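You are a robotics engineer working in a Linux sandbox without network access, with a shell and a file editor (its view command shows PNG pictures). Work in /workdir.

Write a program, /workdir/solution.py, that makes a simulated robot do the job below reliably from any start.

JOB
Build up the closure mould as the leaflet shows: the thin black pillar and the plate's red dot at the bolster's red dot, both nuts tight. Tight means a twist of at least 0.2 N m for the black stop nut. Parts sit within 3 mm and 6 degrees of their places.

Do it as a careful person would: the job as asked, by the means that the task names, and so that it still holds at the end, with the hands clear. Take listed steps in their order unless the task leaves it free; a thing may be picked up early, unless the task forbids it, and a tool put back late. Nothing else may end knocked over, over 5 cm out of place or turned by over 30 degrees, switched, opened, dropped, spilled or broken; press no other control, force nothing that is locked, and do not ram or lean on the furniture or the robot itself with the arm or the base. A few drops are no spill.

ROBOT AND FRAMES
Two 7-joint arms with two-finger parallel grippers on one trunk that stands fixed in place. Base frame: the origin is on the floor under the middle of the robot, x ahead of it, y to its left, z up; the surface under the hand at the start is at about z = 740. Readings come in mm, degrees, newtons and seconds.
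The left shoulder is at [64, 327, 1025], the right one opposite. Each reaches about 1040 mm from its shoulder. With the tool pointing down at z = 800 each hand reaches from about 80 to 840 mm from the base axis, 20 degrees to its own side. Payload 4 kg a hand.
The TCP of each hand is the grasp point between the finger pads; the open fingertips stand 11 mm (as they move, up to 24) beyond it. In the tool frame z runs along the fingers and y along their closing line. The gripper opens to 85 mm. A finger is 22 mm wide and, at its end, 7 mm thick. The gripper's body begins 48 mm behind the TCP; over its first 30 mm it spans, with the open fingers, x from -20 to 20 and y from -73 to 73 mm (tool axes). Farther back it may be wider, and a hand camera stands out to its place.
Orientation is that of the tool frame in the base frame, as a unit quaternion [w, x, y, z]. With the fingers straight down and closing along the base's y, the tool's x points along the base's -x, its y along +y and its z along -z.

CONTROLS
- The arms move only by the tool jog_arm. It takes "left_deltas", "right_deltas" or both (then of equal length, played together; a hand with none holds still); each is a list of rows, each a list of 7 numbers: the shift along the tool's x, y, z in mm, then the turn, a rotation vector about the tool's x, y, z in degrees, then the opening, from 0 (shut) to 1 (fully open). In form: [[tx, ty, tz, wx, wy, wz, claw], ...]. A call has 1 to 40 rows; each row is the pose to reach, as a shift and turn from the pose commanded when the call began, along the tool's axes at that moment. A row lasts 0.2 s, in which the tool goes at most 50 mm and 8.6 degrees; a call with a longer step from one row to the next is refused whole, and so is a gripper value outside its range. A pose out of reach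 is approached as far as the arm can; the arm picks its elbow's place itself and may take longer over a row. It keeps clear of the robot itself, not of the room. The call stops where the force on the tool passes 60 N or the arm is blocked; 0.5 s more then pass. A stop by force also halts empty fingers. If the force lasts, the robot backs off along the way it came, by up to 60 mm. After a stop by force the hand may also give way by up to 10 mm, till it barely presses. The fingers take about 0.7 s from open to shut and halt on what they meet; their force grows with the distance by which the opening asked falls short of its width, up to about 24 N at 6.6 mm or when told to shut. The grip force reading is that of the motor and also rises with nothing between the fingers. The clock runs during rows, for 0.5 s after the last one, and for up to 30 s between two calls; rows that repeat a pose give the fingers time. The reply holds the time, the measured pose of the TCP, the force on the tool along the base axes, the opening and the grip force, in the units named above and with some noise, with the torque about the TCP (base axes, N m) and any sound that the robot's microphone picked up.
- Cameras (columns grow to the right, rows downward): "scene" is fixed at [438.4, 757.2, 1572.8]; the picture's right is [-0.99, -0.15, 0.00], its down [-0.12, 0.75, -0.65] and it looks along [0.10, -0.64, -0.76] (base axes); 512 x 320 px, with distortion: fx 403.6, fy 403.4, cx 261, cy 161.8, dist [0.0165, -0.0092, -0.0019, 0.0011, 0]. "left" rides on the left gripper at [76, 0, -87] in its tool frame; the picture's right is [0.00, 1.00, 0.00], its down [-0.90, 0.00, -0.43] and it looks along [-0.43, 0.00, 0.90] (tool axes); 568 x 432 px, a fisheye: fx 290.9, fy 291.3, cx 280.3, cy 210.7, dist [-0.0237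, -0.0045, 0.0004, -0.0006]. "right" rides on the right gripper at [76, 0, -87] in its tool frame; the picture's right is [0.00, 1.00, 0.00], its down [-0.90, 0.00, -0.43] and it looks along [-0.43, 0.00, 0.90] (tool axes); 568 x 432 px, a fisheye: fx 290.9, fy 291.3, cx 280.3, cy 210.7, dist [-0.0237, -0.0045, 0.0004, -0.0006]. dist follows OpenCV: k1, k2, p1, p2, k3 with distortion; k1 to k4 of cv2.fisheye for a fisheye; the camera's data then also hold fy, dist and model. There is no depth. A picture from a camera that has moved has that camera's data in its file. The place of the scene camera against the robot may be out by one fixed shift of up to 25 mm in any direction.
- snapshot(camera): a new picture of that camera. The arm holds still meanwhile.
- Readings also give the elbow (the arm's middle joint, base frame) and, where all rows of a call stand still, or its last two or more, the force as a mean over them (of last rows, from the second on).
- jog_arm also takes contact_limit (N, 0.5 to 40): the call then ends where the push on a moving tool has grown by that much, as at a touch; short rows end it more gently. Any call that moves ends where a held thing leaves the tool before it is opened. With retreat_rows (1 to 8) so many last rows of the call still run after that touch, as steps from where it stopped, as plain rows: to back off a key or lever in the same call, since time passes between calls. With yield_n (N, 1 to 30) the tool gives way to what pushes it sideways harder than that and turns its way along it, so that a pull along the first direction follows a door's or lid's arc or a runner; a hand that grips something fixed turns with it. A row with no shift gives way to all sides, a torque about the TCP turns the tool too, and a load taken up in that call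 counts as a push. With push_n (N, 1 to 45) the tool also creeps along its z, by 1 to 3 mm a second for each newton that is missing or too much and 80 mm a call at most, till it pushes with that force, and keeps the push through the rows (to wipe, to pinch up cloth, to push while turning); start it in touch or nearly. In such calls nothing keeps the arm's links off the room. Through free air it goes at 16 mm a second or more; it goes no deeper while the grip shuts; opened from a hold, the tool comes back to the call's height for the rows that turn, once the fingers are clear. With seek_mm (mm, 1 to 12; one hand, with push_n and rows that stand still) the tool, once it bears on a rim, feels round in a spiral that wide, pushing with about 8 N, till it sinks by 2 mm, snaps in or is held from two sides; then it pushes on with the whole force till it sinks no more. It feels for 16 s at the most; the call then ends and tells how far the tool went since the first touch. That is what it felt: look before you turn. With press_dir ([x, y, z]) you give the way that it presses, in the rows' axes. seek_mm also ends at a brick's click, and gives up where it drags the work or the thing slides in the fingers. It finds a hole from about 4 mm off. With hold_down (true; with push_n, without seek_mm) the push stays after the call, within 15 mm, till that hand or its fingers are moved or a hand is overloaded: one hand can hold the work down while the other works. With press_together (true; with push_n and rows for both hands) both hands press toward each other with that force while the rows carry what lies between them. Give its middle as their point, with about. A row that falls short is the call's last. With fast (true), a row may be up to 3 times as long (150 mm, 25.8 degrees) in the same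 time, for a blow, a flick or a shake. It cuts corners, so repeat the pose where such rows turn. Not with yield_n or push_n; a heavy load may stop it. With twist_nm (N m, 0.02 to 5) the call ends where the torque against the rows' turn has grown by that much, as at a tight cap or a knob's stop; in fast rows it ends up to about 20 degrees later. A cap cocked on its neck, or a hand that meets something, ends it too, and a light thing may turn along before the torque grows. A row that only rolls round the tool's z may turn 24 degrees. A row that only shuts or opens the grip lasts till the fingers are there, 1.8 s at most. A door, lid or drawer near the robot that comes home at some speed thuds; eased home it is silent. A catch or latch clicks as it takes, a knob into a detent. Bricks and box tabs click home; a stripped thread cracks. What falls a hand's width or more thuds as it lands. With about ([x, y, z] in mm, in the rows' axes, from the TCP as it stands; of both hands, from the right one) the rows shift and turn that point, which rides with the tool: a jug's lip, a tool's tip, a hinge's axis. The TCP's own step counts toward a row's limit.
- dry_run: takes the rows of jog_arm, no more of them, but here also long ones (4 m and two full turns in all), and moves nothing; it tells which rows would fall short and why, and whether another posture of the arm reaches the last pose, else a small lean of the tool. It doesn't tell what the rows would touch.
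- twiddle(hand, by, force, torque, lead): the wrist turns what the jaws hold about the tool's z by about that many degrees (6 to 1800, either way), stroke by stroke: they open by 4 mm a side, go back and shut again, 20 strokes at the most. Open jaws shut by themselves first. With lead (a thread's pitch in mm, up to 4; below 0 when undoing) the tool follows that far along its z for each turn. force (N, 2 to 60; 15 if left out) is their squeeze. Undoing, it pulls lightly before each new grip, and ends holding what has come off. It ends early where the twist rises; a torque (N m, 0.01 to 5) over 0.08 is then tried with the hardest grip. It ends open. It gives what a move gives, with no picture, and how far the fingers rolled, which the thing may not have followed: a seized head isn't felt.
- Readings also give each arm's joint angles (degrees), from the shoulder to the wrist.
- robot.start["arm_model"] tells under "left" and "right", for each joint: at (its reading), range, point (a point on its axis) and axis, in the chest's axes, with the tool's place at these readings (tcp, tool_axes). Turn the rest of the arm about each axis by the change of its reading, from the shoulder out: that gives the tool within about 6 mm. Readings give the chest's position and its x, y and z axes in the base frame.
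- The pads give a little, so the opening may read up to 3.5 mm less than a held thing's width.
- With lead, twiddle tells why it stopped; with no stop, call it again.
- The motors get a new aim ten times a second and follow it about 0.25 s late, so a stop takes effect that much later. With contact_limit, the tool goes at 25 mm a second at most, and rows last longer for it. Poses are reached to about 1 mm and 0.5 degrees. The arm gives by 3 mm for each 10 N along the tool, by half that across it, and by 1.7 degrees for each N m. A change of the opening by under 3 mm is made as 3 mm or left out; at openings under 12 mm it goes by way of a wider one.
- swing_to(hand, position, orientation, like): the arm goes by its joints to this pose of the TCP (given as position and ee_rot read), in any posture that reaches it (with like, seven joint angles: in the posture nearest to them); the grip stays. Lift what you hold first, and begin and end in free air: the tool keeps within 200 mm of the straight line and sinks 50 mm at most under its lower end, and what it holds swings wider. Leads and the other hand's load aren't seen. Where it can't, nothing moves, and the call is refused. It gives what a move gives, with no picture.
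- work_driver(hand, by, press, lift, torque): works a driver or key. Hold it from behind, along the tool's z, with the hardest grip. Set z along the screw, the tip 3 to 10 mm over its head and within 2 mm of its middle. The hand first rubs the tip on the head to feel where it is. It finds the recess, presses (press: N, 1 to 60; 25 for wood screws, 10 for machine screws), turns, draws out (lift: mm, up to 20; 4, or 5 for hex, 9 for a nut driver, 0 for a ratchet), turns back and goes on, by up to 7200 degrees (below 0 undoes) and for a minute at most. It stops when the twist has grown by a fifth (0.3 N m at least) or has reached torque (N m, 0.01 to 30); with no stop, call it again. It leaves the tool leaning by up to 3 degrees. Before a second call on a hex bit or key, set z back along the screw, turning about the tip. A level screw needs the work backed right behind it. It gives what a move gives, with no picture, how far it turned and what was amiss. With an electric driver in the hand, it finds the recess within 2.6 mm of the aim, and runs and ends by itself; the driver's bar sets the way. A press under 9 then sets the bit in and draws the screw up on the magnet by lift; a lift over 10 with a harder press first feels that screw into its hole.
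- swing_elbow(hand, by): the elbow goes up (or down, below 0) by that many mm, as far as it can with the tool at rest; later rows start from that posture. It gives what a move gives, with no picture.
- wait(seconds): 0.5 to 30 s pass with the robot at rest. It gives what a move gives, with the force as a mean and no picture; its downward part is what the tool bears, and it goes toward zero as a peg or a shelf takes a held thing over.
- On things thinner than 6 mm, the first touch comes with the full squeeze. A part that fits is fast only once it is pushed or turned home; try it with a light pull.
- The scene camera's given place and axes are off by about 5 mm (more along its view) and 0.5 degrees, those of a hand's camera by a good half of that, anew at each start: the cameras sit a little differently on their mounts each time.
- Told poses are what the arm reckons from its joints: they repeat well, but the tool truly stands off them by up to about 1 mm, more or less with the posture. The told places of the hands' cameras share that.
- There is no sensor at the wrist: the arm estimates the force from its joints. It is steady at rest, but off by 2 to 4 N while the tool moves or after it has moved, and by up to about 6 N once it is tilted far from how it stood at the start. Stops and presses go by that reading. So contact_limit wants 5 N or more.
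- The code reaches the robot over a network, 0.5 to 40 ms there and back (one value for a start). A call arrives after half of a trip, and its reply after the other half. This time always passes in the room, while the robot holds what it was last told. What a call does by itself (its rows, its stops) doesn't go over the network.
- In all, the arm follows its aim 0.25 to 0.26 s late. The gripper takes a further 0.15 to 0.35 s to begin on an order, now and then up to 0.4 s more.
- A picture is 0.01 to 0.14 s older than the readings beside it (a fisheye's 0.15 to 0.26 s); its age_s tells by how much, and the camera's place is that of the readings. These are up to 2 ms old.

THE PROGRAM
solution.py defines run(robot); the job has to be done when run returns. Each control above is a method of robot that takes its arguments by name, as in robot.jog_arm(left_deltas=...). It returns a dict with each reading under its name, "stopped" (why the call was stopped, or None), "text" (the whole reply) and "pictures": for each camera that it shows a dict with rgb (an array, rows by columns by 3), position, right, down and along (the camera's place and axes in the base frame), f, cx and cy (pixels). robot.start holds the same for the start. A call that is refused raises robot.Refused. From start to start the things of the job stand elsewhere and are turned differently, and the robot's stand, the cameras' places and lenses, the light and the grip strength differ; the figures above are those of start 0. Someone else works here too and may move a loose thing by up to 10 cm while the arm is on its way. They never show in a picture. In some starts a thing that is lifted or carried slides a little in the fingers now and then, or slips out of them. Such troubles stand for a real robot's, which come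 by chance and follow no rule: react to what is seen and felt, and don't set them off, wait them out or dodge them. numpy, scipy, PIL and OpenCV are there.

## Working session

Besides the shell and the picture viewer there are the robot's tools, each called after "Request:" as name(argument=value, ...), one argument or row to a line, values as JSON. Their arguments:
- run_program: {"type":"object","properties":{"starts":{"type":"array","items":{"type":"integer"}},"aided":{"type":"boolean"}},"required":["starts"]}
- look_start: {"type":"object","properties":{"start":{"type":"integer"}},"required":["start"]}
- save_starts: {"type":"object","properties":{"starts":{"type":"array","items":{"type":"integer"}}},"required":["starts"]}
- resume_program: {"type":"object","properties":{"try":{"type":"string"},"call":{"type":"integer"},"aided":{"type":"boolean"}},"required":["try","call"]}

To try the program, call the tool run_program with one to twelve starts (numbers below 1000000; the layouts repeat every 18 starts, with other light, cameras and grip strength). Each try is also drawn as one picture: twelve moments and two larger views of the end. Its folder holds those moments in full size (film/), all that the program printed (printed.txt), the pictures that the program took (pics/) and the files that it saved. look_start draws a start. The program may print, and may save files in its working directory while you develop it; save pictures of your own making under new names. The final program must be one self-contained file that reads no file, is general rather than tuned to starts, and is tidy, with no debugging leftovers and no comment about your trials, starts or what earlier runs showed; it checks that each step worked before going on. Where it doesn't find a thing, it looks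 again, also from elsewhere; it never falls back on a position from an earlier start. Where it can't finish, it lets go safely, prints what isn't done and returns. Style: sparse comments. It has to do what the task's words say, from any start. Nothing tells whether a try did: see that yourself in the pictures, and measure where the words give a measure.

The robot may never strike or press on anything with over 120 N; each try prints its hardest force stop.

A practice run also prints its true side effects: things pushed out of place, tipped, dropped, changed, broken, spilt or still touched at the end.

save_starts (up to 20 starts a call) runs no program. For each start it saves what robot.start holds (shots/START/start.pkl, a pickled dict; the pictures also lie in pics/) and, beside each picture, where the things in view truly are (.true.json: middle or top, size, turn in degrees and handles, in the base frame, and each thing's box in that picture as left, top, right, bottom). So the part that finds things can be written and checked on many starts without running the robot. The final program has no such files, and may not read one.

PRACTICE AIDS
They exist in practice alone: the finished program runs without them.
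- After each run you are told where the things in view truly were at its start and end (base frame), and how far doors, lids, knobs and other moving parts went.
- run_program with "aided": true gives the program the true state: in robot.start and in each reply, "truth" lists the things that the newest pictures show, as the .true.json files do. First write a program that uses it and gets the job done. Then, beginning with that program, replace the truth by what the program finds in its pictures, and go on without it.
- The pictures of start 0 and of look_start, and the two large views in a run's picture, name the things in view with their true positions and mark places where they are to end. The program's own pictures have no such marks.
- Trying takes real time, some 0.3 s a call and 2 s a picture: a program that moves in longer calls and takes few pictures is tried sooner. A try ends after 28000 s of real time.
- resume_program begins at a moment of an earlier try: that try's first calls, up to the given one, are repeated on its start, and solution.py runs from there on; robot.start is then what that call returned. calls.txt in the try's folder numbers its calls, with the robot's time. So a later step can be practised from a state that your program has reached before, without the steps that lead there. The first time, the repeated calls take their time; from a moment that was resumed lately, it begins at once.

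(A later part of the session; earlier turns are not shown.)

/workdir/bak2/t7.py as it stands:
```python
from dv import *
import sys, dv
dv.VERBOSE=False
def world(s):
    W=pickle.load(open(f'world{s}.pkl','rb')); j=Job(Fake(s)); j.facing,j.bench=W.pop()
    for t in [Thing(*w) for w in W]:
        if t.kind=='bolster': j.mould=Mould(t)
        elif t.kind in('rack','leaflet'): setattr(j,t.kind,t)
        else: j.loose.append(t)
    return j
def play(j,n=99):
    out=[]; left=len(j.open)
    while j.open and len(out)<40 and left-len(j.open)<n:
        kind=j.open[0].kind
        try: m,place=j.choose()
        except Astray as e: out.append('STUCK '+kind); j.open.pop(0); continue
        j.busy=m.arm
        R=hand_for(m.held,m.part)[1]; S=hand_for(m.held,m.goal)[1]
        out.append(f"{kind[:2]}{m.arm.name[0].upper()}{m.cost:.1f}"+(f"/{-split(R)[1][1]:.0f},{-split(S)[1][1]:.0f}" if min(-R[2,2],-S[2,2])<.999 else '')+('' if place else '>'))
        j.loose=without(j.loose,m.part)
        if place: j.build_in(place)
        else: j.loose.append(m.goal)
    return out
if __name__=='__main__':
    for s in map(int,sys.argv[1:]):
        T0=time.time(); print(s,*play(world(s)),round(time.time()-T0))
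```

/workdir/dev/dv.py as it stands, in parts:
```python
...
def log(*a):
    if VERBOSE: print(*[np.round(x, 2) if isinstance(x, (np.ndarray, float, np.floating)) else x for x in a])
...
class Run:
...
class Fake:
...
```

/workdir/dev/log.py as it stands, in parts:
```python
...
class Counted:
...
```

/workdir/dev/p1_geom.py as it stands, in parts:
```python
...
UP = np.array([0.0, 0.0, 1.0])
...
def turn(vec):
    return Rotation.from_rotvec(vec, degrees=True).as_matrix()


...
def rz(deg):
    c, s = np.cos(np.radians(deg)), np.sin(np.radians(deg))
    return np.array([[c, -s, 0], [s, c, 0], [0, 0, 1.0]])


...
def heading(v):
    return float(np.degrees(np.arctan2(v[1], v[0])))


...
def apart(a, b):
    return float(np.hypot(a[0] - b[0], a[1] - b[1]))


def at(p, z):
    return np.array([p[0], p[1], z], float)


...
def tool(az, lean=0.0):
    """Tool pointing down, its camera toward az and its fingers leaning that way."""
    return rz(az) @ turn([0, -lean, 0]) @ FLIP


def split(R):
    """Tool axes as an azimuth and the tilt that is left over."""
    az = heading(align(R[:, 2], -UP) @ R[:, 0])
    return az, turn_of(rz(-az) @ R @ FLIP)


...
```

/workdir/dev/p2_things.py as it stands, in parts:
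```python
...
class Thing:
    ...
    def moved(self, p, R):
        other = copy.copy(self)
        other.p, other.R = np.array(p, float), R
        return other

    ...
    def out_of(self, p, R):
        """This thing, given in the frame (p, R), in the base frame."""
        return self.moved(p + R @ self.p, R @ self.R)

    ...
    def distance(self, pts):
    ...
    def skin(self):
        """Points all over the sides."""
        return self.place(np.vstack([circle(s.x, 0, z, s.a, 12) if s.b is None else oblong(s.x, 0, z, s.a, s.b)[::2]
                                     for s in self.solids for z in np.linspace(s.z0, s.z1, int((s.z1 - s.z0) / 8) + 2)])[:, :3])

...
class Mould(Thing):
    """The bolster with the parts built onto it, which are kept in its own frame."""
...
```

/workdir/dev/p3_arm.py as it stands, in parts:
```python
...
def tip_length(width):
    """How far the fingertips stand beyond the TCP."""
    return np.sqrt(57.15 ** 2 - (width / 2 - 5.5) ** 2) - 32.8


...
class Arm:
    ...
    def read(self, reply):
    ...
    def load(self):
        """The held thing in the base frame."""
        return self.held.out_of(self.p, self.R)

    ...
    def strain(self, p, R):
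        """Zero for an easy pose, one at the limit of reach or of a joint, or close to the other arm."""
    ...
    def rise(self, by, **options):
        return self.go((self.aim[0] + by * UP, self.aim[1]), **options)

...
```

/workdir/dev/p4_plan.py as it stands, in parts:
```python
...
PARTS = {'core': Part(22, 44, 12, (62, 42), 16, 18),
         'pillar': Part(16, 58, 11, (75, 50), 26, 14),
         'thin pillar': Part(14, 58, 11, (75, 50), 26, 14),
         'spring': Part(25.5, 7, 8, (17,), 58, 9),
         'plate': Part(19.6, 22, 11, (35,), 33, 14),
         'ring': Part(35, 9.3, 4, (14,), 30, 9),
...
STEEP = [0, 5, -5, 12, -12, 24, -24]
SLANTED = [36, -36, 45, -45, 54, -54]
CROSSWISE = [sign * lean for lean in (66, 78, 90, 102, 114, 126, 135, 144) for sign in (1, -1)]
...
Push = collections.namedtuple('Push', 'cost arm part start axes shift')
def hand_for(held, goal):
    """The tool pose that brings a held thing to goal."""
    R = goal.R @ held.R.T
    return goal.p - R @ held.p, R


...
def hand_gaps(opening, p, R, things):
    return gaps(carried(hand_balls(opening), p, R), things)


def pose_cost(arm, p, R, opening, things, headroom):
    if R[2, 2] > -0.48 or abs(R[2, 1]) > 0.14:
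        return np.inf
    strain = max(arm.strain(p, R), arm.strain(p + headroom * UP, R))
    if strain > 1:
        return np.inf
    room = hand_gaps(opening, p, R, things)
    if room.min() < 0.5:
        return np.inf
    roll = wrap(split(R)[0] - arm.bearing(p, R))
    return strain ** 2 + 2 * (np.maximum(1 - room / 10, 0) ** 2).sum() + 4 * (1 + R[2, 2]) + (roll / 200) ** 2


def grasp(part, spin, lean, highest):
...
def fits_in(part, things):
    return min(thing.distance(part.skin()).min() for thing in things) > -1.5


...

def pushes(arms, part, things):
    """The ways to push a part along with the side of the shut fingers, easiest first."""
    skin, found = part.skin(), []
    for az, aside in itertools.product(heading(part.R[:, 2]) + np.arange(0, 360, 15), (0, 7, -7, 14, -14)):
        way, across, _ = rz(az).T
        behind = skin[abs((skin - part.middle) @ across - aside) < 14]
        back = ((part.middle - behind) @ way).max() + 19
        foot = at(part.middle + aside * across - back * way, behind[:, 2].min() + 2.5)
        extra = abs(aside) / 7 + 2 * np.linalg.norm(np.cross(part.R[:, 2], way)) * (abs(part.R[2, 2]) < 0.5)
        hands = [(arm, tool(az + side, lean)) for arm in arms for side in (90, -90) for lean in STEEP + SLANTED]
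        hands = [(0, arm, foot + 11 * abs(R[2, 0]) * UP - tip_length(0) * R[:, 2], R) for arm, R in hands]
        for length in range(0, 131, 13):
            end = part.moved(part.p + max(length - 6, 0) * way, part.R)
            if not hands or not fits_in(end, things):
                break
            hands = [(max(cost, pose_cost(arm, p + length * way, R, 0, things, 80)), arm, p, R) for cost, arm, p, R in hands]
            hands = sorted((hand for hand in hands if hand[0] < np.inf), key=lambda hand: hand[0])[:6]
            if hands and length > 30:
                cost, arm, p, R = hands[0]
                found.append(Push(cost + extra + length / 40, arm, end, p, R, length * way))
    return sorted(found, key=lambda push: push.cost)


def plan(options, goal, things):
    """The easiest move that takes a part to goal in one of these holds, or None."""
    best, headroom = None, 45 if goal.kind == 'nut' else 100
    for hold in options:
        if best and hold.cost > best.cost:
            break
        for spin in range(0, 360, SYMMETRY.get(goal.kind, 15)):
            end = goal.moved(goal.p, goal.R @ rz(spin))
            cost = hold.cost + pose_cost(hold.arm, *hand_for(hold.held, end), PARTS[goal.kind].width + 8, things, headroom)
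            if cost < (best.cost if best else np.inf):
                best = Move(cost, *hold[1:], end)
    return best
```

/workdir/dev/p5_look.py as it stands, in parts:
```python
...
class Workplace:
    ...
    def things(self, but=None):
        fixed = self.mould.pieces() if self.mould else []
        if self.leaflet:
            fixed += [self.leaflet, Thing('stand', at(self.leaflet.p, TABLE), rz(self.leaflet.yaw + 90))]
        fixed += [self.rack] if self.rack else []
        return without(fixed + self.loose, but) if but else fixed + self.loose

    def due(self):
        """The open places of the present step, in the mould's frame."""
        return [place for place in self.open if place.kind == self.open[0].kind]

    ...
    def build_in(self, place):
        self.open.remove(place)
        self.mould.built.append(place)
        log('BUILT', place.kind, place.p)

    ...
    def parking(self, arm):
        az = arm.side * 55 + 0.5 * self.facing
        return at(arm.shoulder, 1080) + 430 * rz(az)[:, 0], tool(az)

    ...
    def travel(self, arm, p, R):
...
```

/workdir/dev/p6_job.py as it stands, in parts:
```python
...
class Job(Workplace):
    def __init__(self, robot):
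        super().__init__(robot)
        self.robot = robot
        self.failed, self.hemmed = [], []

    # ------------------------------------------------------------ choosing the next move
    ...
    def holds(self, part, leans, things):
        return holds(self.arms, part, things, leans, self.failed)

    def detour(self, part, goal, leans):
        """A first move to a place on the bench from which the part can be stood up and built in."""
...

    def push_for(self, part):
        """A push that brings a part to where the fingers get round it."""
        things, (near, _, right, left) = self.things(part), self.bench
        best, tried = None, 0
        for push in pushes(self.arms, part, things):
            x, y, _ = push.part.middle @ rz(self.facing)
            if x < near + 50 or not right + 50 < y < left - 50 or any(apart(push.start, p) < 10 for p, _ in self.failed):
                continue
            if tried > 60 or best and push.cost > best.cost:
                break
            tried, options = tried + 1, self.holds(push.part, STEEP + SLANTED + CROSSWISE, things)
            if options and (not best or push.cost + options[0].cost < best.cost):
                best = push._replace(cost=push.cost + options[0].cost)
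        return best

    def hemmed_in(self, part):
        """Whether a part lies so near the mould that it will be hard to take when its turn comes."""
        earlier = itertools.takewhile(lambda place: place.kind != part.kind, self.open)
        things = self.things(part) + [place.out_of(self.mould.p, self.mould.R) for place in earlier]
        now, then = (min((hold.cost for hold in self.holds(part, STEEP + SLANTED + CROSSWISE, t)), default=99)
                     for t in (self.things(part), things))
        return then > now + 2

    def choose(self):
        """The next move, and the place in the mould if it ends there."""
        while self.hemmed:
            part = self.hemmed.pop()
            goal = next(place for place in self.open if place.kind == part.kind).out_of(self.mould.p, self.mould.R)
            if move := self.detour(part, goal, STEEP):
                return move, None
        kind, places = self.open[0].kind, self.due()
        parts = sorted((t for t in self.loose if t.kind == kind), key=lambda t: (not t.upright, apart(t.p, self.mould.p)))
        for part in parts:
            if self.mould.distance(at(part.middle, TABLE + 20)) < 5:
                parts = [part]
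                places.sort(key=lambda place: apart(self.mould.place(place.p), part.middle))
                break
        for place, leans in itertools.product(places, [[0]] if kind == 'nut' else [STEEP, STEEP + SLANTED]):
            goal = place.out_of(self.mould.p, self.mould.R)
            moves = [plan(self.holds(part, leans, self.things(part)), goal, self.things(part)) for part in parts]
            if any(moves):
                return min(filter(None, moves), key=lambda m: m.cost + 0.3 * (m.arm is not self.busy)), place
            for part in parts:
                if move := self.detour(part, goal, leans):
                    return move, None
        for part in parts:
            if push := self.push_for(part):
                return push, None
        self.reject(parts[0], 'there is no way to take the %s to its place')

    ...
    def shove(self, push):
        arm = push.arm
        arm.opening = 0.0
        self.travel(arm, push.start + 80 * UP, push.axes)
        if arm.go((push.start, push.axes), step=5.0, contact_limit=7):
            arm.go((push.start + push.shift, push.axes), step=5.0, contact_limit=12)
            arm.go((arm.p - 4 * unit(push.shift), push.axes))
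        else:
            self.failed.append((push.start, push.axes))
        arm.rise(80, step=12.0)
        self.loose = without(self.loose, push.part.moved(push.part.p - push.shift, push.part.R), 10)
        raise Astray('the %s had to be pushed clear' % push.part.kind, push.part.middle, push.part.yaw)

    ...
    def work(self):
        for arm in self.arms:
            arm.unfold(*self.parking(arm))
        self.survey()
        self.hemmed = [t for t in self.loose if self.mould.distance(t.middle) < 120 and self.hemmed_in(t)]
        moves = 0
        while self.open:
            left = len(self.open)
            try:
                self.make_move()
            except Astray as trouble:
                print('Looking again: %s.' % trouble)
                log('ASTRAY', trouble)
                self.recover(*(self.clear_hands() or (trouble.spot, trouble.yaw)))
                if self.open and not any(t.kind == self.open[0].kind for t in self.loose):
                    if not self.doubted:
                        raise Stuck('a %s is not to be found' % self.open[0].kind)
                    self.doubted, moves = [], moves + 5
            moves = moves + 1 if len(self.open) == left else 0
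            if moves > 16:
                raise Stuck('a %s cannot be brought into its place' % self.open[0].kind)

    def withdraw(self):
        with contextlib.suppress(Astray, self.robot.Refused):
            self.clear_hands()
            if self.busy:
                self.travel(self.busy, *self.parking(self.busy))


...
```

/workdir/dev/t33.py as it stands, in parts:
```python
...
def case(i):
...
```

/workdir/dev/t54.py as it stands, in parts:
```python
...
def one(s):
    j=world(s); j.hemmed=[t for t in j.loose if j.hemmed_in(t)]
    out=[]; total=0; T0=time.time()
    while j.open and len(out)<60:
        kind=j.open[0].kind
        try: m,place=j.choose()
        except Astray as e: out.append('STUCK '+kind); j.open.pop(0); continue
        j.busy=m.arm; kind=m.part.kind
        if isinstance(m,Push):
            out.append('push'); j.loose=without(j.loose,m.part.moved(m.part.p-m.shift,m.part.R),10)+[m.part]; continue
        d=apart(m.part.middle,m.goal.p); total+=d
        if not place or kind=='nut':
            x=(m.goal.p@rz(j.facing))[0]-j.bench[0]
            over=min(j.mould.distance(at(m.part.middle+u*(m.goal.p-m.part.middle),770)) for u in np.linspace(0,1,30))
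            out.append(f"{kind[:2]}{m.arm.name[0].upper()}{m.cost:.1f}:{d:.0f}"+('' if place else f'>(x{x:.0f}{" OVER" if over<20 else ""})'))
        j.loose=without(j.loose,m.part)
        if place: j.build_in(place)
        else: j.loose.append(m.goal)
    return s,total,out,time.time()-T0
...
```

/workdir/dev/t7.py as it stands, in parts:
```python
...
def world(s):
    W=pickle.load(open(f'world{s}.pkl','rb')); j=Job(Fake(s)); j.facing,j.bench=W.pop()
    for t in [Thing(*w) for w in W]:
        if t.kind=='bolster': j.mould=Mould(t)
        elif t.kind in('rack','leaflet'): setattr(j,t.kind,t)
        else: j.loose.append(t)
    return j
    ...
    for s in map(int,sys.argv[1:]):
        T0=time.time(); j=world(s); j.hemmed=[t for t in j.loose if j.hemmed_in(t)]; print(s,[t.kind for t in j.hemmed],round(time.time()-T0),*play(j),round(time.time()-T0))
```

```bash
cd /workdir/dev; sed -n 1,175p p2_things.py
```

```text
# ---------------------------------------------------------------- the things

def rod(r, z0, z1, edges='', x=0.0):
    return SimpleNamespace(x=x, a=r, b=None, z0=z0, z1=z1, edges=edges)


def block(a, b, z0, z1, edges='', x=0.0):
    return SimpleNamespace(x=x, a=a, b=b, z0=z0, z1=z1, edges=edges)


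def circle(x, y, z, r, n=28):
    a = np.arange(n) * 2 * np.pi / n
    return np.column_stack([x + r * np.cos(a), y + r * np.sin(a), np.full(n, z), -np.sin(a), np.cos(a), 0 * a])


def segment(p, q, gap=2.5):
    p, q = np.array(p, float), np.array(q, float)
    n = int(np.clip(np.linalg.norm(q - p) / gap, 1, 24))
    s = (np.arange(n)[:, None] + 1) / (n + 1)
    return np.hstack([p + s * (q - p), np.tile(unit(q - p), (n, 1))])


def oblong(x, y, z, a, b):
    c = [(x + a, y + b, z), (x - a, y + b, z), (x - a, y - b, z), (x + a, y - b, z)]
    return np.vstack([segment(c[i - 1], c[i]) for i in range(4)])


CORNERS = [(-1, -1), (-1, 1), (1, 1), (1, -1)]
POCKETS = [(33.0 * a, 27.0 * b) for a, b in CORNERS]
BORES = [(76.0 * a, 46.0 * b) for a, b in CORNERS]
STUDS = [(-80.0, 0.0), (80.0, 0.0)]
SLOTS = [-78.0, -26.0, 26.0, 78.0]
DECK = 52.0

# Each thing stands on z = 0. Edges to fit: top, bottom, sides; 'o' keeps the outline only.
SOLIDS = {
    'bolster': [block(97.5, 65.5, 0, DECK), block(121, 65.5, 0, 10)] + [rod(4, DECK, DECK + 43, x=x) for x, _ in STUDS],
    'plate': [block(96, 61.5, 0, 10, 't'), rod(5.5, 10, 25), rod(9.8, 25, 43, 't')],
    'rack': [block(105, 20, 0, 30.5, 't')],
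    'leaflet': [block(212, 3, 0, 300)],
    'stand': [block(98, 213, 0, 3, x=96), block(45, 130, 0, 180, x=150)],
    'finger': [block(11, 7, 0, 60)],
    'core': [block(13.75, 13.75, 0, 15.5, 'ts'), rod(11, 15.5, 68, 's'), rod(8.95, 68, 72, 't')],
    'pillar': [rod(6.4, 0, 1.5, 'b'), rod(8, 1.5, 81.5, 's'), rod(6.4, 81.5, 83, 't')],
    'thin pillar': [rod(5.5, 0, 1.5, 'b'), rod(7, 1.5, 81.5, 's'), rod(5.5, 81.5, 83, 't')],
    'spring': [rod(12.6, 2, 23.2, 'tbso')],
    'ring': [rod(15, 0, 8), rod(17.5, 8, 16, 'ts')],
    'nut': [rod(7.7, 0, 22, 'bso'), rod(13.8, 22, 33.7, 'tbso')],
}
MARKS = {
    'bolster': [oblong(x, y, DECK, 15.5, 15.5) for x, y in POCKETS] + [circle(-55.2, -56.2, DECK, 5.3)]
    + [circle(x, y, DECK, 9.1 if k else 8.0) for k, (x, y) in enumerate(BORES)],
    'plate': [circle(x, y, 10, 15.7) for x, y in POCKETS] + [circle(-56.3, -52.5, 10, 5.2)]
    + [circle(x, y, 10, 8.8 if k else 7.8) for k, (x, y) in enumerate(BORES)] + [circle(x, y, 10, 5.2) for x, y in STUDS],
    'leaflet': [segment((x, -3, 0), (x, -3, 297)) for x in (-210, 210)] + [segment((-210, -3, 0), (210, -3, 0))],
    'ring': [circle(0, 0, 16, 11.4)],
}


class Thing:
    def __init__(self, kind, p, R=None):
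        self.kind, self.p, self.R = kind, np.array(p, float), np.eye(3) if R is None else R
        self.solids = SOLIDS[kind]
        self.height = max(s.z1 for s in self.solids)
        self.size = max(np.linalg.norm([abs(s.x) + s.a, s.b or 0, self.height / 2]) for s in self.solids)

    @property
    def yaw(self):
        return heading(self.R[:, 0])

    @property
    def tilt(self):
        return angle(self.R[:, 2], UP)

    @property
    def upright(self):
        return self.tilt < 18

    @property
    def middle(self):
        return self.place([0, 0, self.height / 2])

    def place(self, local):
        return self.p + np.asarray(local, float) @ self.R.T

    def moved(self, p, R):
        other = copy.copy(self)
        other.p, other.R = np.array(p, float), R
        return other

    def flipped(self):
        return self.moved(self.place([0, 0, self.height]), self.R @ FLIP)

    def swung(self, deg):
        return self.moved(self.middle + rz(deg) @ (self.p - self.middle), rz(deg) @ self.R)

    def out_of(self, p, R):
        """This thing, given in the frame (p, R), in the base frame."""
        return self.moved(p + R @ self.p, R @ self.R)

    def into(self, p, R):
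        return self.moved((self.p - p) @ R, R.T @ self.R)

    def distance(self, pts):
        q = (pts - self.p) @ self.R
        best = np.inf
        for s in self.solids:
            x, y = q[..., 0] - s.x, q[..., 1]
            d = [np.hypot(x, y) - s.a] if s.b is None else [abs(x) - s.a, abs(y) - s.b]
            d = np.array(d + [abs(q[..., 2] - (s.z0 + s.z1) / 2) - (s.z1 - s.z0) / 2])
            best = np.minimum(best, np.sqrt((np.maximum(d, 0) ** 2).sum(0)) + np.minimum(d.max(0), 0))
        return best

    def hulls(self, margin=0.0):
        """Points round each solid."""
        return [self.place(np.vstack([circle(s.x, 0, z, s.a + margin, 10) if s.b is None
                                      else oblong(s.x, 0, z, s.a + margin, s.b + margin)[::2]
                                      for z in (s.z0, s.z1 + margin)])[:, :3]) for s in self.solids]

    def skin(self):
        """Points all over the sides."""
        return self.place(np.vstack([circle(s.x, 0, z, s.a, 12) if s.b is None else oblong(s.x, 0, z, s.a, s.b)[::2]
                                     for s in self.solids for z in np.linspace(s.z0, s.z1, int((s.z1 - s.z0) / 8) + 2)])[:, :3])

    def edges(self, eye, others=()):
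        """Points and tangents of the edges that can be seen from eye."""
        e = (eye - self.p) @ self.R
        found = list(MARKS.get(self.kind, []))
        for s in self.solids:
            for z in [z for z, key in ((s.z1, 't'), (s.z0, 'b')) if key in s.edges]:
                found.append(circle(s.x, 0, z, s.a, 36) if s.b is None else oblong(0, 0, z, s.a, s.b))
            if 's' in s.edges and s.b is not None:
                found += [segment((a * s.a, b * s.b, s.z0), (a * s.a, b * s.b, s.z1), 4) for a, b in CORNERS]
            elif 's' in s.edges and np.hypot(e[0], e[1]) > 1.5 * s.a:
                for sign in (-1, 1):
                    rim = rz(heading(e) + sign * np.degrees(np.arccos(s.a / np.hypot(e[0], e[1]))))[:, 0] * s.a
                    found.append(segment(at(rim, s.z0), at(rim, s.z1), 3.5))
        found = np.vstack(found)
        pts, tangents = self.place(found[:, :3]), found[:, 3:] @ self.R.T
        back = unit(eye - pts)
        across = np.cross(back, tangents)
        keep = np.linalg.norm(across, axis=1) > 0.25
        ray = pts[:, None] + np.arange(1.5, 95, 1.5)[:, None] * back[:, None]
        keep &= self.distance(ray).min(1) > -0.3
        for other in others:
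            if other.distance(ray[:, ::8]).min() < 10:
                keep &= other.distance(ray).min(1) > 0.7
        if 'o' in self.solids[0].edges:
            line = pts[:, None] + np.arange(-40, 40, 1.0)[:, None] * back[:, None]
            aside = 0.6 * unit(across)[:, None]
            keep &= np.maximum(self.distance(line + aside).min(1), self.distance(line - aside).min(1)) > 0
        return pts[keep], tangents[keep]


class Mould(Thing):
    """The bolster with the parts built onto it, which are kept in its own frame."""

    def __init__(self, bolster):
        super().__init__('bolster', bolster.p, bolster.R)
        self.built = []

    def pieces(self):
        return [Thing('bolster', self.p, self.R)] + [t.out_of(self.p, self.R) for t in self.built]

    def edges(self, eye, others=()):
        pieces = self.pieces()
        found = [t.edges(eye, [*others, *(o for o in pieces if o is not t)]) for t in pieces]
        return np.vstack([f[0] for f in found]), np.vstack([f[1] for f in found])


# ---------------------------------------------------------------- finding things

def disc(r0, r1, centres=((0, 0),)):
```

```bash
cd /workdir/dev; cat > t55.py <<'E'
from t33 import *
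r=Run('019_start109')
W=[ts for c,tag,ts in r.notes if tag=='recover' and c==318][0]
j=Job(Fake(109)); w=world(1); j.facing,j.bench=w.facing,w.bench
j.mould=Mould(W[0])
for t in W[1:]:
    if t.kind in('rack','leaflet'): setattr(j,t.kind,t)
    elif t.kind=='stand': pass
    elif t.p[2]>760 and j.mould.distance(t.p)<40 :
        pl=min(j.open,key=lambda o:np.linalg.norm(o.out_of(j.mould.p,j.mould.R).p-t.p)); j.build_in(pl)
    else: j.loose.append(t)
if __name__=='__main__':
    print([t.kind for t in j.open],[(t.kind,t.p) for t in j.loose], j.leaflet.R)
    t=[t for t in j.loose if t.kind=='ring'][0]; th=j.things(t)
    for lean in STEEP+SLANTED:
        out=[]
        for spin in range(0,360,15):
            p,R=grasp(t,spin,lean,14); g=hand_gaps(47,p,R,th)
            out.append((g.min(),spin,min(max(a.strain(p,R),a.strain(p+90*UP,R)) for a in j.arms),round(R[2,2],2)))
        print(lean,[(round(float(a),1),b,round(float(c),1)) for a,b,c,d in sorted(out,reverse=True)[:6]])
    H=j.holds(t,STEEP+SLANTED,th); print(len(H),[h.cost for h in H[:5]])
    P=pushes(j.arms,t,th); print(len(P),sorted({(round(heading(p.shift)),round(np.linalg.norm(p.shift))) for p in P}))
E
python t55.py
```

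```text
['ring', 'nut', 'nut'] [('nut', array([593.35, 405.34, 753.99])), ('nut', array([525.03, 197.98, 754.1 ])), ('ring', array([735.44,  -2.67, 739.92]))] [[-0.02  0.87  0.49]
 [-1.   -0.01 -0.02]
 [-0.01 -0.49  0.87]]
0 [(4.0, 195, 2.0), (2.3, 180, 2.0), (-0.0, 210, 2.0), (-1.5, 345, 2.0), (-1.5, 165, 2.0), (-2.6, 0, 2.0)]
5 [(5.1, 30, 2.3), (4.8, 15, 2.4), (4.6, 345, 2.3), (4.4, 0, 2.4), (-3.6, 195, 2.0), (-5.6, 210, 2.0)]
-5 [(10.7, 195, 2.4), (10.7, 180, 2.4), (6.1, 210, 2.3), (4.6, 165, 2.3), (-5.4, 0, 2.0), (-5.9, 225, 2.2)]
12 [(9.5, 30, 2.9), (9.5, 15, 3.1), (9.5, 0, 3.0), (9.0, 345, 2.8), (0.6, 45, 2.6), (-0.8, 330, 2.5)]
-12 [(9.5, 210, 2.9), (9.5, 195, 3.1), (9.5, 180, 3.0), (9.0, 165, 2.8), (0.6, 225, 2.6), (-0.8, 150, 2.5)]
24 [(7.6, 345, 3.7), (7.6, 30, 3.8), (7.6, 15, 4.2), (7.6, 0, 4.1), (4.5, 45, 3.2), (3.8, 330, 3.1)]
-24 [(4.5, 225, 3.2), (3.8, 150, 3.1), (-2.1, 240, 2.6), (-3.6, 135, 2.5), (-8.1, 165, 3.7), (-8.3, 210, 3.8)]
36 [(5.2, 45, 3.9), (4.6, 330, 3.8), (2.4, 345, 4.5), (2.2, 30, 4.6), (-0.1, 60, 3.0), (-0.8, 315, 2.9)]
-36 [(-0.1, 240, 3.0), (-0.8, 135, 2.9), (-8.7, 255, 2.0), (-9.5, 120, 2.0), (-12.1, 105, 0.8), (-13.5, 285, 0.0)]
45 [(0.8, 60, 3.3), (0.2, 315, 3.2), (-7.5, 75, 2.2), (-9.0, 300, 2.0), (-17.8, 285, 0.7), (-17.8, 90, 0.9)]
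-45 [(-7.5, 255, 2.2), (-9.0, 120, 2.0), (-13.2, 135, 3.2), (-13.6, 240, 3.3), (-17.8, 270, 0.9), (-17.8, 105, 0.7)]
54 [(-7.4, 315, 3.5), (-7.5, 75, 2.4), (-9.0, 300, 2.2), (-18.4, 60, 3.7), (-18.6, 90, 1.0), (-19.5, 285, 0.8)]
-54 [(-7.5, 255, 2.4), (-9.0, 120, 2.2), (-18.6, 270, 1.0), (-19.5, 105, 0.8), (-21.9, 240, 3.7), (-22.4, 135, 3.5)]
0 []
0 []
```

```bash
cd /workdir/dev; sed -n 1,75p p1_geom.py; cat > t56.py <<'E'
from t55 import *
a=j.arms[0]; print(a.upper,a.fore,a.hand,a.shoulder)
def brute(j,t):
    th=j.things(t); skin=t.skin(); res=[]
    for az in range(0,360,15):
        way,across,_=rz(az).T
        for aside in (0,10,-10):
            behind = skin[abs((skin - t.middle) @ across - aside) < 14]
            back = ((t.middle - behind) @ way).max() + 19
            foot = at(t.middle + aside * across - back * way, behind[:, 2].min() + 4)
            if not fits_in(t.moved(t.p+40*way,t.R),th): continue
            for side,l1,l2 in itertools.product((90,-90,0,180),(0,6,-6,12,-12,24,-24,36,-36),(0,12,-12,24,-24,36,-36,48,-48)):
                R=turn(l2*across)@turn(l1*way)@tool(az+side)
                p=foot+(11*abs(R[2,0])+7*abs(R[2,1]))*UP-tip_length(0)*R[:,2]
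                for arm in j.arms:
                    L=-1; worst=99
                    for length in range(0,131,13):
                        q=p+length*way
                        if R[2,2]>-.48 or max(arm.strain(q,R),arm.strain(q+40*UP,R))>1: break
                        g=hand_gaps(0,q,R,th).min()
                        if g<.5 or not fits_in(t.moved(t.p+max(length-6,0)*way,t.R),th): break
                        L=length; worst=min(worst,g)
                    if L>=26: res.append((L,round(worst,1),az,aside,side,l1,l2,arm.name))
    return sorted(res,reverse=True)
if __name__=='__main__':
    t=[t for t in j.loose if t.kind=='ring'][0]
    R_=brute(j,t); print(len(R_)); print(*R_[:25],sep='\n')
    for i in (213,260,277):
        k,t,g=case(i); R_=brute(k,t); print(i,t.kind,t.middle,len(R_)); print(*R_[:8],sep='\n')
E
time python t56.py
```

```text
"""Builds up the closure mould: cores, pillars, springs, plate, rings, stop nuts."""
import collections
import contextlib
import copy
import functools
import itertools
import re
from types import SimpleNamespace

import cv2
import numpy as np
from scipy import ndimage
from scipy.spatial.transform import Rotation

TABLE = 740.0
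UP = np.array([0.0, 0.0, 1.0])
FLIP = np.diag([1.0, -1.0, -1.0])
CAMERA_AT = np.array([76.0, 0.0, -87.0])
SIGHT = np.array([-0.43, 0.0, 0.9])
USUAL_MAT = (-0.19, -0.13, 5.0)


# ---------------------------------------------------------------- geometry

def turn(vec):
    return Rotation.from_rotvec(vec, degrees=True).as_matrix()


def turn_of(R):
    return Rotation.from_matrix(R).as_rotvec(degrees=True)


def rz(deg):
    c, s = np.cos(np.radians(deg)), np.sin(np.radians(deg))
    return np.array([[c, -s, 0], [s, c, 0], [0, 0, 1.0]])


def wrap(deg, period=360.0):
    return (deg + period / 2) % period - period / 2


def heading(v):
    return float(np.degrees(np.arctan2(v[1], v[0])))


def unit(v):
    return v / (np.linalg.norm(v, axis=-1, keepdims=True) + 1e-12)


def apart(a, b):
    return float(np.hypot(a[0] - b[0], a[1] - b[1]))


def at(p, z):
    return np.array([p[0], p[1], z], float)


def angle(a, b):
    return float(np.degrees(np.arccos(np.clip(unit(a) @ unit(b), -1, 1))))


def align(a, b):
    """The least turn that takes direction a to direction b."""
    axis = np.cross(a, b)
    return turn(unit(axis) * np.degrees(np.arctan2(np.linalg.norm(axis), np.dot(a, b))))


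def tool(az, lean=0.0):
    """Tool pointing down, its camera toward az and its fingers leaning that way."""
    return rz(az) @ turn([0, -lean, 0]) @ FLIP


def split(R):
    """Tool axes as an azimuth and the tilt that is left over."""
    az = heading(align(R[:, 2], -UP) @ R[:, 0])
420.8508049178473 314.45293765522365 309.50066235793423 [  60.1  329.9 1024.8]
38
(130, np.float64(0.9), 285, 10, 90, 6, 24, 'right')
(52, np.float64(4.2), 105, -10, -90, -6, -12, 'right')
(52, np.float64(1.9), 75, -10, -90, 6, -24, 'right')
(52, np.float64(1.6), 105, -10, -90, -6, -24, 'right')
(39, np.float64(4.3), 255, 0, 90, -6, 24, 'right')
(39, np.float64(4.3), 255, 0, -90, 12, -48, 'left')
(39, np.float64(4.1), 255, 0, 90, 6, -48, 'left')
(39, np.float64(4.1), 255, -10, 90, 6, -48, 'left')
(39, np.float64(3.6), 255, 10, 90, 0, 24, 'right')
(39, np.float64(3.1), 255, 0, 90, 12, -48, 'left')
(39, np.float64(2.5), 255, 10, -90, 12, -48, 'left')
(39, np.float64(2.4), 300, 10, 90, -24, -36, 'left')
(39, np.float64(0.5), 255, 10, 90, 12, -48, 'left')
(26, np.float64(4.5), 285, 10, 90, -12, -36, 'left')
(26, np.float64(4.4), 270, 0, 90, -6, -36, 'left')
(26, np.float64(4.4), 270, -10, 90, -6, -36, 'left')
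(26, np.float64(4.4), 255, -10, 90, 6, -36, 'left')
(26, np.float64(4.3), 285, 10, 90, -12, -48, 'left')
(26, np.float64(4.1), 270, 10, 90, 6, -48, 'left')
(26, np.float64(4.1), 270, 0, 90, 6, -48, 'left')
(26, np.float64(4.1), 270, 0, 90, -6, -48, 'left')
(26, np.float64(4.1), 270, -10, 90, -6, -48, 'left')
(26, np.float64(4.0), 255, 0, 90, 6, -36, 'left')
(26, np.float64(3.8), 270, 10, 90, 0, -48, 'left')
(26, np.float64(3.8), 270, 0, 90, 0, -48, 'left')
213 nut [827.25  69.5  753.8 ] 280
(130, np.float64(4.5), 90, -10, 180, -12, 36, 'left')
(130, np.float64(4.5), 90, -10, 0, -12, 36, 'left')
(130, np.float64(2.3), 270, 10, 0, 12, -48, 'left')
(130, np.float64(2.1), 90, -10, 180, -12, 48, 'left')
(104, np.float64(4.5), 270, 10, 180, 12, -36, 'left')
(104, np.float64(4.5), 270, 10, 0, 12, -36, 'left')
(104, np.float64(0.6), 105, -10, 180, -6, 48, 'left')
(78, np.float64(4.5), 135, -10, -90, 12, 36, 'left')
260 thin pillar [783.11  67.38 747.  ] 428
(130, np.float64(3.1), 300, 10, 0, -12, -48, 'left')
(130, np.float64(3.1), 270, 10, 90, 6, -48, 'left')
(130, np.float64(2.9), 90, -10, -90, -6, 48, 'left')
(130, np.float64(1.2), 90, 0, -90, -6, 36, 'left')
(117, np.float64(3.1), 270, 10, 90, 6, -36, 'left')
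(117, np.float64(2.7), 270, 10, 90, 12, -36, 'left')
(117, np.float64(1.6), 270, 0, 90, 6, -36, 'left')
(104, np.float64(4.5), 315, 10, 180, -12, -36, 'left')
277 ring [681.89 -14.31 748.  ] 189
(130, np.float64(4.5), 270, 10, 90, -12, 36, 'right')
(130, np.float64(4.5), 90, 0, -90, 12, 36, 'left')
(130, np.float64(4.4), 90, 10, -90, 12, 48, 'left')
(130, np.float64(4.4), 90, 0, -90, 12, 48, 'left')
(130, np.float64(4.4), 90, -10, -90, 12, 48, 'left')
(130, np.float64(4.4), 75, -10, 90, -12, 48, 'left')
(130, np.float64(4.4), 75, -10, -90, -12, 48, 'left')
(130, np.float64(4.3), 285, 10, 90, 0, 24, 'right')
real	1m8.102s
user	1m8.204s
sys	0m0.076s
```

```bash
cd /workdir/dev; grep -E "MOVE" ../runs/019_start117/log.txt | cut -c1-200 | grep -E "False"; python - <<'E'
s=open('p4_plan.py').read()
old=s[s.index("def pushes(arms, part, things):"):s.index("def plan(options, goal, things):")]
new='''def pushes(arms, part, things):
    """The ways to push a part along with the shut fingers, easiest first."""
    skin, found = part.skin(), []
    stances = list(itertools.product((90, -90), STEEP + SLANTED, [0]))
    stances += itertools.product((90, -90, 0, 180), (0, 6, -6, 12, -12), (24, -24, 36, -36, 48, -48))
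    for az, aside in itertools.product(heading(part.R[:, 2]) + np.arange(0, 360, 15), (0, 7, -7, 14, -14)):
        way, across, _ = rz(az).T
        if not fits_in(part.moved(part.p + 30 * way, part.R), things):
            continue
        behind = skin[abs((skin - part.middle) @ across - aside) < 14]
        back = ((part.middle - behind) @ way).max() + 13
        foot = at(part.middle + aside * across - back * way, behind[:, 2].min() + 2.5)
        extra = abs(aside) / 7 + 2 * np.linalg.norm(np.cross(part.R[:, 2], way)) * (abs(part.R[2, 2]) < 0.5)
        hands = []
        for side, lean, pitch in stances:
            R = rz(az) @ turn([0, pitch, 0]) @ turn([lean, 0, 0]) @ tool(side)
            p = foot + (11 * abs(R[2, 0]) + 7 * abs(R[2, 1])) * UP - tip_length(0) * R[:, 2]
            for arm in [arm for arm in arms if arm.strain(p, R) < 1.3]:
                starts = (q for q in p - np.arange(0, 50, 4)[:, None] * way if hand_gaps(0, q, R, [part])[1] > 4)
                hands += [(abs(pitch) / 24, arm, q, R) for q in itertools.islice(starts, 1)]
        for length in range(0, 131, 13):
            end = part.moved(part.p + max(length - 6, 0) * way, part.R)
            if not hands or not fits_in(end, things):
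                break
            hands = [(max(cost, pose_cost(arm, p + length * way, R, 0, things, 60)), arm, p, R) for cost, arm, p, R in hands]
            hands = sorted((hand for hand in hands if hand[0] < np.inf), key=lambda hand: hand[0])[:20]
            if hands and length > 30:
                cost, arm, p, R = hands[0]
                found.append(Push(cost + extra + length / 40, arm, end, p, R, length * way))
    return sorted(found, key=lambda push: push.cost)


'''
s=s.replace(old,new)
s=s.replace("    if R[2, 2] > -0.48 or abs(R[2, 1]) > 0.14:\n","    if R[2, 2] > -0.48:\n")
s=s.replace('''            cost = hold.cost + pose_cost(hold.arm, *hand_for(hold.held, end), PARTS[goal.kind].width + 8, things, headroom)
''','''            p, R = hand_for(hold.held, end)
            if abs(R[2, 1]) > 0.14:
                continue
            cost = hold.cost + pose_cost(hold.arm, p, R, PARTS[goal.kind].width + 8, things, headroom)
''')
open('p4_plan.py','w').write(s)

s=open('p6_job.py').read()
old=s[s.index("    def push_for(self, part):"):s.index("        kind, places = self.open[0].kind, self.due()")]
new='''    def push_for(self, part):
        """A push that brings a part to where the fingers get round it, or at least farther from the mould."""
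        things, (near, _, right, left) = self.things(part), self.bench
        usable, best = [], None
        for push in pushes(self.arms, part, things):
            x, y, _ = push.part.middle @ rz(self.facing)
            if x > near + 50 and right + 50 < y < left - 50 and all(apart(push.start, p) > 10 for p, _ in self.failed):
                usable.append(push)
        outward = [push for push in usable if apart(push.part.middle, self.mould.p) > apart(part.middle, self.mould.p) + 10]
        outward.sort(key=lambda push: 8 * push.cost - apart(push.part.middle, self.mould.p))
        for push in usable[:45] + outward[:15]:
            if not best or push.cost < best.cost:
                options = self.holds(push.part, STEEP + SLANTED + CROSSWISE, things)
                if options and (not best or push.cost + options[0].cost < best.cost):
                    best = push._replace(cost=push.cost + options[0].cost)
        return best or next(iter(outward), None)

    def hemmed_in(self, part):
        """Whether a part lies so near the mould that it will be hard to take when its turn comes."""
        earlier = itertools.takewhile(lambda place: place.kind != part.kind, self.open)
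        things = self.things(part) + [place.out_of(self.mould.p, self.mould.R) for place in earlier]
        now, then = (min((hold.cost for hold in self.holds(part, STEEP + SLANTED + CROSSWISE, t)), default=99)
                     for t in (self.things(part), things))
        return then > now + 2

    def early_move(self):
        """A move that gets such a part out while the mould is still low."""
        for part in self.loose:
            if part not in self.weighed and self.mould.distance(part.middle) < 120:
                self.weighed.append(part)
                goal = next(place for place in self.open if place.kind == part.kind).out_of(self.mould.p, self.mould.R)
                if self.hemmed_in(part) and (move := self.detour(part, goal, STEEP)):
                    return move
        return None

    def choose(self):
        """The next move, and the place in the mould if it ends there."""
        if self.idle < 5 and (move := self.early_move()):
            return move, None
'''
s=s.replace(old,new)
s=s.replace("        self.failed, self.hemmed = [], []\n","        self.failed, self.weighed = [], []\n        self.idle = 0\n")
s=s.replace('''        self.hemmed = [t for t in self.loose if self.mould.distance(t.middle) < 120 and self.hemmed_in(t)]
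        moves = 0
''','')
s=s.replace("self.doubted, moves = [], moves + 5","self.doubted, self.idle = [], self.idle + 5")
s=s.replace("            moves = moves + 1 if len(self.open) == left else 0\n            if moves > 16:","            self.idle = self.idle + 1 if len(self.open) == left else 0\n            if self.idle > 18:")
s=s.replace("self.travel(arm, push.start + 80 * UP, push.axes)","self.travel(arm, push.start + 60 * UP, push.axes)").replace("arm.rise(80, step=12.0)\n        self.loose","arm.rise(60, step=12.0)\n        self.loose")
open('p6_job.py','w').write(s)
E
grep -n "moves\|hemmed" p6_job.py
cat > t57.py <<'E'
from t55 import *
T0=time.time()
for n in range(5):
    m,place=j.choose(); j.loose=[o for o in j.loose if o.kind!='ring']
    if isinstance(m,Push):
        print('push',m.arm.name,m.part.middle,m.shift,m.cost,split(m.axes),m.start,time.time()-T0); j.loose.append(m.part); continue
    print('move',m.goal.p,m.cost,place,time.time()-T0)
    if place: break
    j.loose.append(m.goal)
E
python t57.py; python t33.py - 213 260 277
```

```text
[192 401s] MOVE plate left [987.31 282.09 761.48] tilt 0.0 to [331.89 911.73 740.  ] 0.0 cost 5.12 final False swing None pick 7.28 [  0. -45.  -0.] put 15.17 [  0. -45.   0.]
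[263 548s] MOVE ring left [869.53 238.8  747.84] tilt 0.0 to [756.15 338.97 740.  ] 0.0 cost 2.23 final False swing None pick -0.0 [  0. -24.   0.] put 60.17 [  0. -24.  -0.]
[288 595s] MOVE ring left [816.71  70.   748.21] tilt 0.0 to [724.33 222.3  740.  ] 0.0 cost 2.04 final False swing None pick -15.0 [  0. -24.  -0.] put -59.83 [  0. -24.   0.]
[290 601s] MOVE ring right [855.01  -0.8  747.99] tilt 0.0 to [671.3 211.7 740. ] 0.0 cost 3.93 final False swing None pick 0.0 [  0. -36.   0.] put 75.17 [ -0. -36.   0.]
[299 628s] MOVE ring right [862.25 -14.23 747.99] tilt 0.0 to [671.3 211.7 740. ] 0.0 cost 3.93 final False swing None pick 0.0 [  0. -36.   0.] put 75.17 [ -0. -36.   0.]
[327 684s] MOVE nut left [446.61 511.67 754.08] tilt 90.0 to [437.95 567.96 753.8 ] 90.0 cost 0.41 final False swing None pick 97.08 [ 0. 12. -0.] put 90.0 [ 0. 12. -0.]
[339 706s] MOVE nut left [437.78 551.19 753.8 ] tilt 90.0 to [448.56 561.71 740.  ] 0.0 cost 4.37 final False swing None pick 90.0 [  0. -36.   0.] put 135.17 [-0. 54.  0.]
[373 923s] MOVE nut left [281.44 564.79 753.84] tilt 90.0 to [490.99 561.71 740.  ] 0.0 cost 4.3 final False swing None pick -74.84 [-0. 45.  0.] put -59.83 [  0. -45.   0.]
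50:            moves = [(m.cost + rest + roundabout(thing.p, s.p), m) for s, rest in places if (m := plan(options, s, things))]
51:            return min(moves, key=lambda m: m[0], default=(np.inf, None))
84:    def hemmed_in(self, part):
98:                if self.hemmed_in(part) and (move := self.detour(part, goal, STEEP)):
115:            moves = [plan(self.holds(part, leans, self.things(part)), goal, self.things(part)) for part in parts]
116:            if any(moves):
117:                return min(filter(None, moves), key=lambda m: m.cost + 0.3 * (m.arm is not self.busy)), place
push left [751.94 -31.25 747.92] [ 19.5  -33.77   0.  ] 11.248455966341979 (-152.55961781487426, array([ 24.17, -11.29,   0.  ])) [731.96  41.38 768.87] 21.334026098251343
move [612.01 -63.02 818.7 ] 5.08223055059435 <dv.Thing object at 0x7f52dc288a50> 21.730671644210815
213 w15 nut t90 (827,70) far810 gap45 push104/75:9.8 lay1.7 stand3.6 in0.3 16s
260 w2 thin pillar t90 (783,67) far769 gap18 push91/15:11.7 lay6.1 stand3.8 in0.1 24s
2 of 3 [0 0 0 0 2]
```

```bash
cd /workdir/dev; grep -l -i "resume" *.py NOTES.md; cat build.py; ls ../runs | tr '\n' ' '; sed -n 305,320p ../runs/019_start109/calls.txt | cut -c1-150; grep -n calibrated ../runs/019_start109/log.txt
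```

```text
import re, sys
final = 'final' in sys.argv
parts = ['p1_geom', 'p2_things', 'p2b_hunt', 'p3_arm', 'p4_plan', 'p5_look', 'p6_job'] + ([] if final else ['log'])
s = ''.join(open(f'/workdir/dev/{p}.py').read() for p in parts)
if final:
    s = ''.join(l for l in s.splitlines(True) if not re.match(r'\s*(log|dev_note)\(', l) and not l.rstrip().endswith('# dev'))
for extra in sys.argv[1:]:
    if extra.endswith('.py'): s += '\n\n' + open(extra).read()
open('/workdir/solution.py', 'w').write(s)
compile(s, 'solution.py', 'exec')
print(len(s.splitlines()), 'lines')
002_start5 003_start5 004_start5 005_start0 005_start2 005_start3 005_start9 006_start0 006_start11 006_start16 006_start2 006_start3 006_start9 007_start5 008_start2 008_start3 008_start5 009_start0 009_start1 009_start10 009_start7 010_start11 011_start11 011_start16 011_start2 011_start9 012_start9 013_start18 013_start19 013_start20 013_start21 016_start22 016_start23 016_start24 016_start26 016_start30 016_start31 016_start32 016_start33 017_start19 017_start21 017_start72 017_start73 017_start74 017_start75 017_start79 017_start81 017_start82 017_start83 017_start88 017_start89 018_start102 018_start103 018_start104 018_start105 018_start83 018_start90 018_start92 018_start94 018_start95 018_start96 018_start98 018_start99 019_start108 019_start109 019_start110 019_start111 019_start112 019_start113 019_start114 019_start115 019_start116 019_start117 019_start118 019_start119 305 651.4 s jog_arm
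306 654.9 s jog_arm
307 656.6 s jog_arm
308 658.8 s jog_arm
309 658.8 s snapshot
310 671.0 s jog_arm
311 671.0 s snapshot
312 673.8 s jog_arm
313 673.8 s snapshot
314 679.9 s jog_arm
315 685.2 s jog_arm
316 685.2 s snapshot
317 688.0 s jog_arm
318 688.0 s snapshot
319 705.0 s jog_arm
320 705.0 s snapshot
29:[29 72s] calibrated right bolster [ 1.45 -1.13  4.49  0.16  0.08 -0.01] [639.52 -29.32 740.03] -90.05 0.78
38:[36 92s] calibrated left bolster [ 0.02  1.95 -0.78  0.22  0.06 -0.  ] [639.03 -30.04 740.  ] -90.03 0.77
```

```bash
cd /workdir/dev; sed -i 's/^    j.loose.append(t)$/    j.loose.append(t); j.weighed=list(j.loose)/' t33.py; sed -i 's/j.hemmed=\[t for t in j.loose if j.hemmed_in(t)\]; print(s,\[t.kind for t in j.hemmed\],/print(s,/' t7.py; sed -i 's/; j.hemmed=\[t for t in j.loose if j.hemmed_in(t)\]//' t54.py
cat > mkresume.py <<'E'
"""python mkresume.py RUN CALL START -> resume.py (dev only): carries on from the world noted at that call."""
from t7 import *
import base64, zlib
run,call,start=sys.argv[1],int(sys.argv[2]),int(sys.argv[3])
r=Run(run); W=[ts for c,tag,ts in r.notes if tag in('recover','stock') and c<=call][-1]
w=world(start%18); S=dict(Fake(start).start); 
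mounts={p[1]:p[5] for p in r.pics.values()}
S['pictures']={n:dict(json.load(open(f'{r.d}/pics/000_{n}.json')),rgb=cv2.imread(f'{r.d}/pics/000_{n}.png')[...,::-1].copy()) for n in ('left','right','scene')} if os.path.exists(f'{r.d}/pics/000_left.png') else S['pictures']
blob=base64.b64encode(zlib.compress(pickle.dumps((S,[(t.kind,t.p,t.R) for t in W],w.facing,w.bench,mounts)))).decode()
open('resume.py','w').write(f'''
def run(robot):
    import pickle, zlib, base64
    S, W, facing, bench, mounts = pickle.loads(zlib.decompress(base64.b64decode("{blob}")))
    now = robot.start
    robot = Counted(robot)
    robot.start = S
    j = Job(robot)
    robot.start = now
    j.facing, j.bench = facing, bench
    for arm in j.arms:
        arm.read(robot.wait(seconds=0.5))
        arm.mount = mounts[arm.name]
    j.busy = min(j.arms, key=lambda a: -apart(a.p, j.parking(a)[0]))
    W = [Thing(*t) for t in W]
    j.mould = Mould(W[0])
    for t in W[1:]:
        if t.kind in ('rack', 'leaflet'): setattr(j, t.kind, t)
        elif t.kind == 'stand': pass
        elif t.p[2] > 760 and j.mould.distance(t.p) < 40:
            j.build_in(min(j.open, key=lambda o: np.linalg.norm(o.out_of(j.mould.p, j.mould.R).p - t.p)))
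        else: j.loose.append(t)
    for arm in j.arms: arm.unfold = (lambda f, first=[1]: lambda *a: first.pop() if first else f(*a))(arm.unfold, [1])
    j.survey = lambda: None
    try:
        j.work()
    except Exception as reason:
        log('FAILED', __import__('traceback').format_exc())
        print('Stopped', reason)
    j.withdraw()
''')
E
python mkresume.py 019_start109 318 109 && python build.py resume.py && python t33.py - 277 277
```

```text
1984 lines
277 w13 ring t180 (682,-14) far697 gap8 push65/90:6.7 lay5.8 stand3.7 in1.5 48s
277 w13 ring t180 (682,-14) far697 gap8 push65/90:6.7 lay5.8 stand3.7 in1.5 48s
2 of 2 [0 0 0 0 2]
```

Request:
resume_program(
  try="019_start109",
  call=318,
  aided=true,
)

```text
start 109: the program ran to its end; ended at 1376 s after 127 calls; force stops 0; side effects: none; picture: runs/020_start109/film.png
truly, at the start (base frame, mm): thin black pillar middle [744.0, 259.0, 787.0], turned -78.0 degrees; die spring middle [572.0, -420.0, 752.0], turned 5.0 degrees; guide pillar middle [755.0, 209.0, 787.0], turned -78.0 degrees; die spring middle [581.0, -261.0, 752.0], turned -122.0 degrees; guide pillar middle [721.0, 361.0, 787.0], turned -78.0 degrees; die spring middle [684.0, -514.0, 752.0], turned 136.0 degrees; guide pillar middle [733.0, 310.0, 787.0], turned -78.0 degrees; die spring middle [537.0, -187.0, 752.0], turned -108.0 degrees; mould core middle [526.0, 301.0, 776.0], turned 89.0 degrees; stripper ring middle [511.0, -113.0, 748.0], turned -79.0 degrees; mould core middle [596.0, 161.0, 776.0], turned -14.0 degrees; stripper ring middle [501.0, -394.0, 748.0], turned 124.0 degrees; mould core middle [544.0, 130.0, 776.0], turned -92.0 degrees; stripper ring middle [735.0, -92.0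, 748.0], turned 127.0 degrees; mould core middle [531.0, 9.0, 776.0], turned 120.0 degrees; stripper ring middle [584.0, -364.0, 748.0], turned -84.0 degrees
truly, at the end (base frame, mm): thin black pillar middle [594.0, 46.0, 808.0], turned -107.0 degrees; die spring middle [594.0, -106.0, 804.0], turned 95.0 degrees; guide pillar middle [686.0, -106.0, 808.0], turned -63.0 degrees; die spring middle [686.0, -106.0, 804.0], turned 177.0 degrees; guide pillar middle [594.0, -106.0, 808.0], turned -108.0 degrees; guide pillar middle [686.0, 46.0, 808.0], turned -108.0 degrees; die spring middle [594.0, 45.0, 804.0], turned -168.0 degrees; mould core middle [613.0, -63.0, 812.0], turned 0.0 degrees; stripper ring middle [668.0, 2.0, 827.0], turned -20.0 degrees; mould core middle [667.0, 3.0, 812.0], turned 0.0 degrees; stripper ring middle [667.0, -63.0, 827.0], turned 124.0 degrees; mould core middle [613.0, 3.0, 812.0], turned -90.0 degrees; stripper ring middle [614.0, -63.0, 827.0], turned 149.0 degrees; mould core middle [667.0, -63.0, 812.0], turned 90.0 degrees; stripper ring middle [613.0, 3.0, 827.0], turned -98.0 degrees; stripper plate middle [640.0, -30.0, 838.0], turned -90.0 degrees
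Looking again: the ring had to be pushed clear.
```

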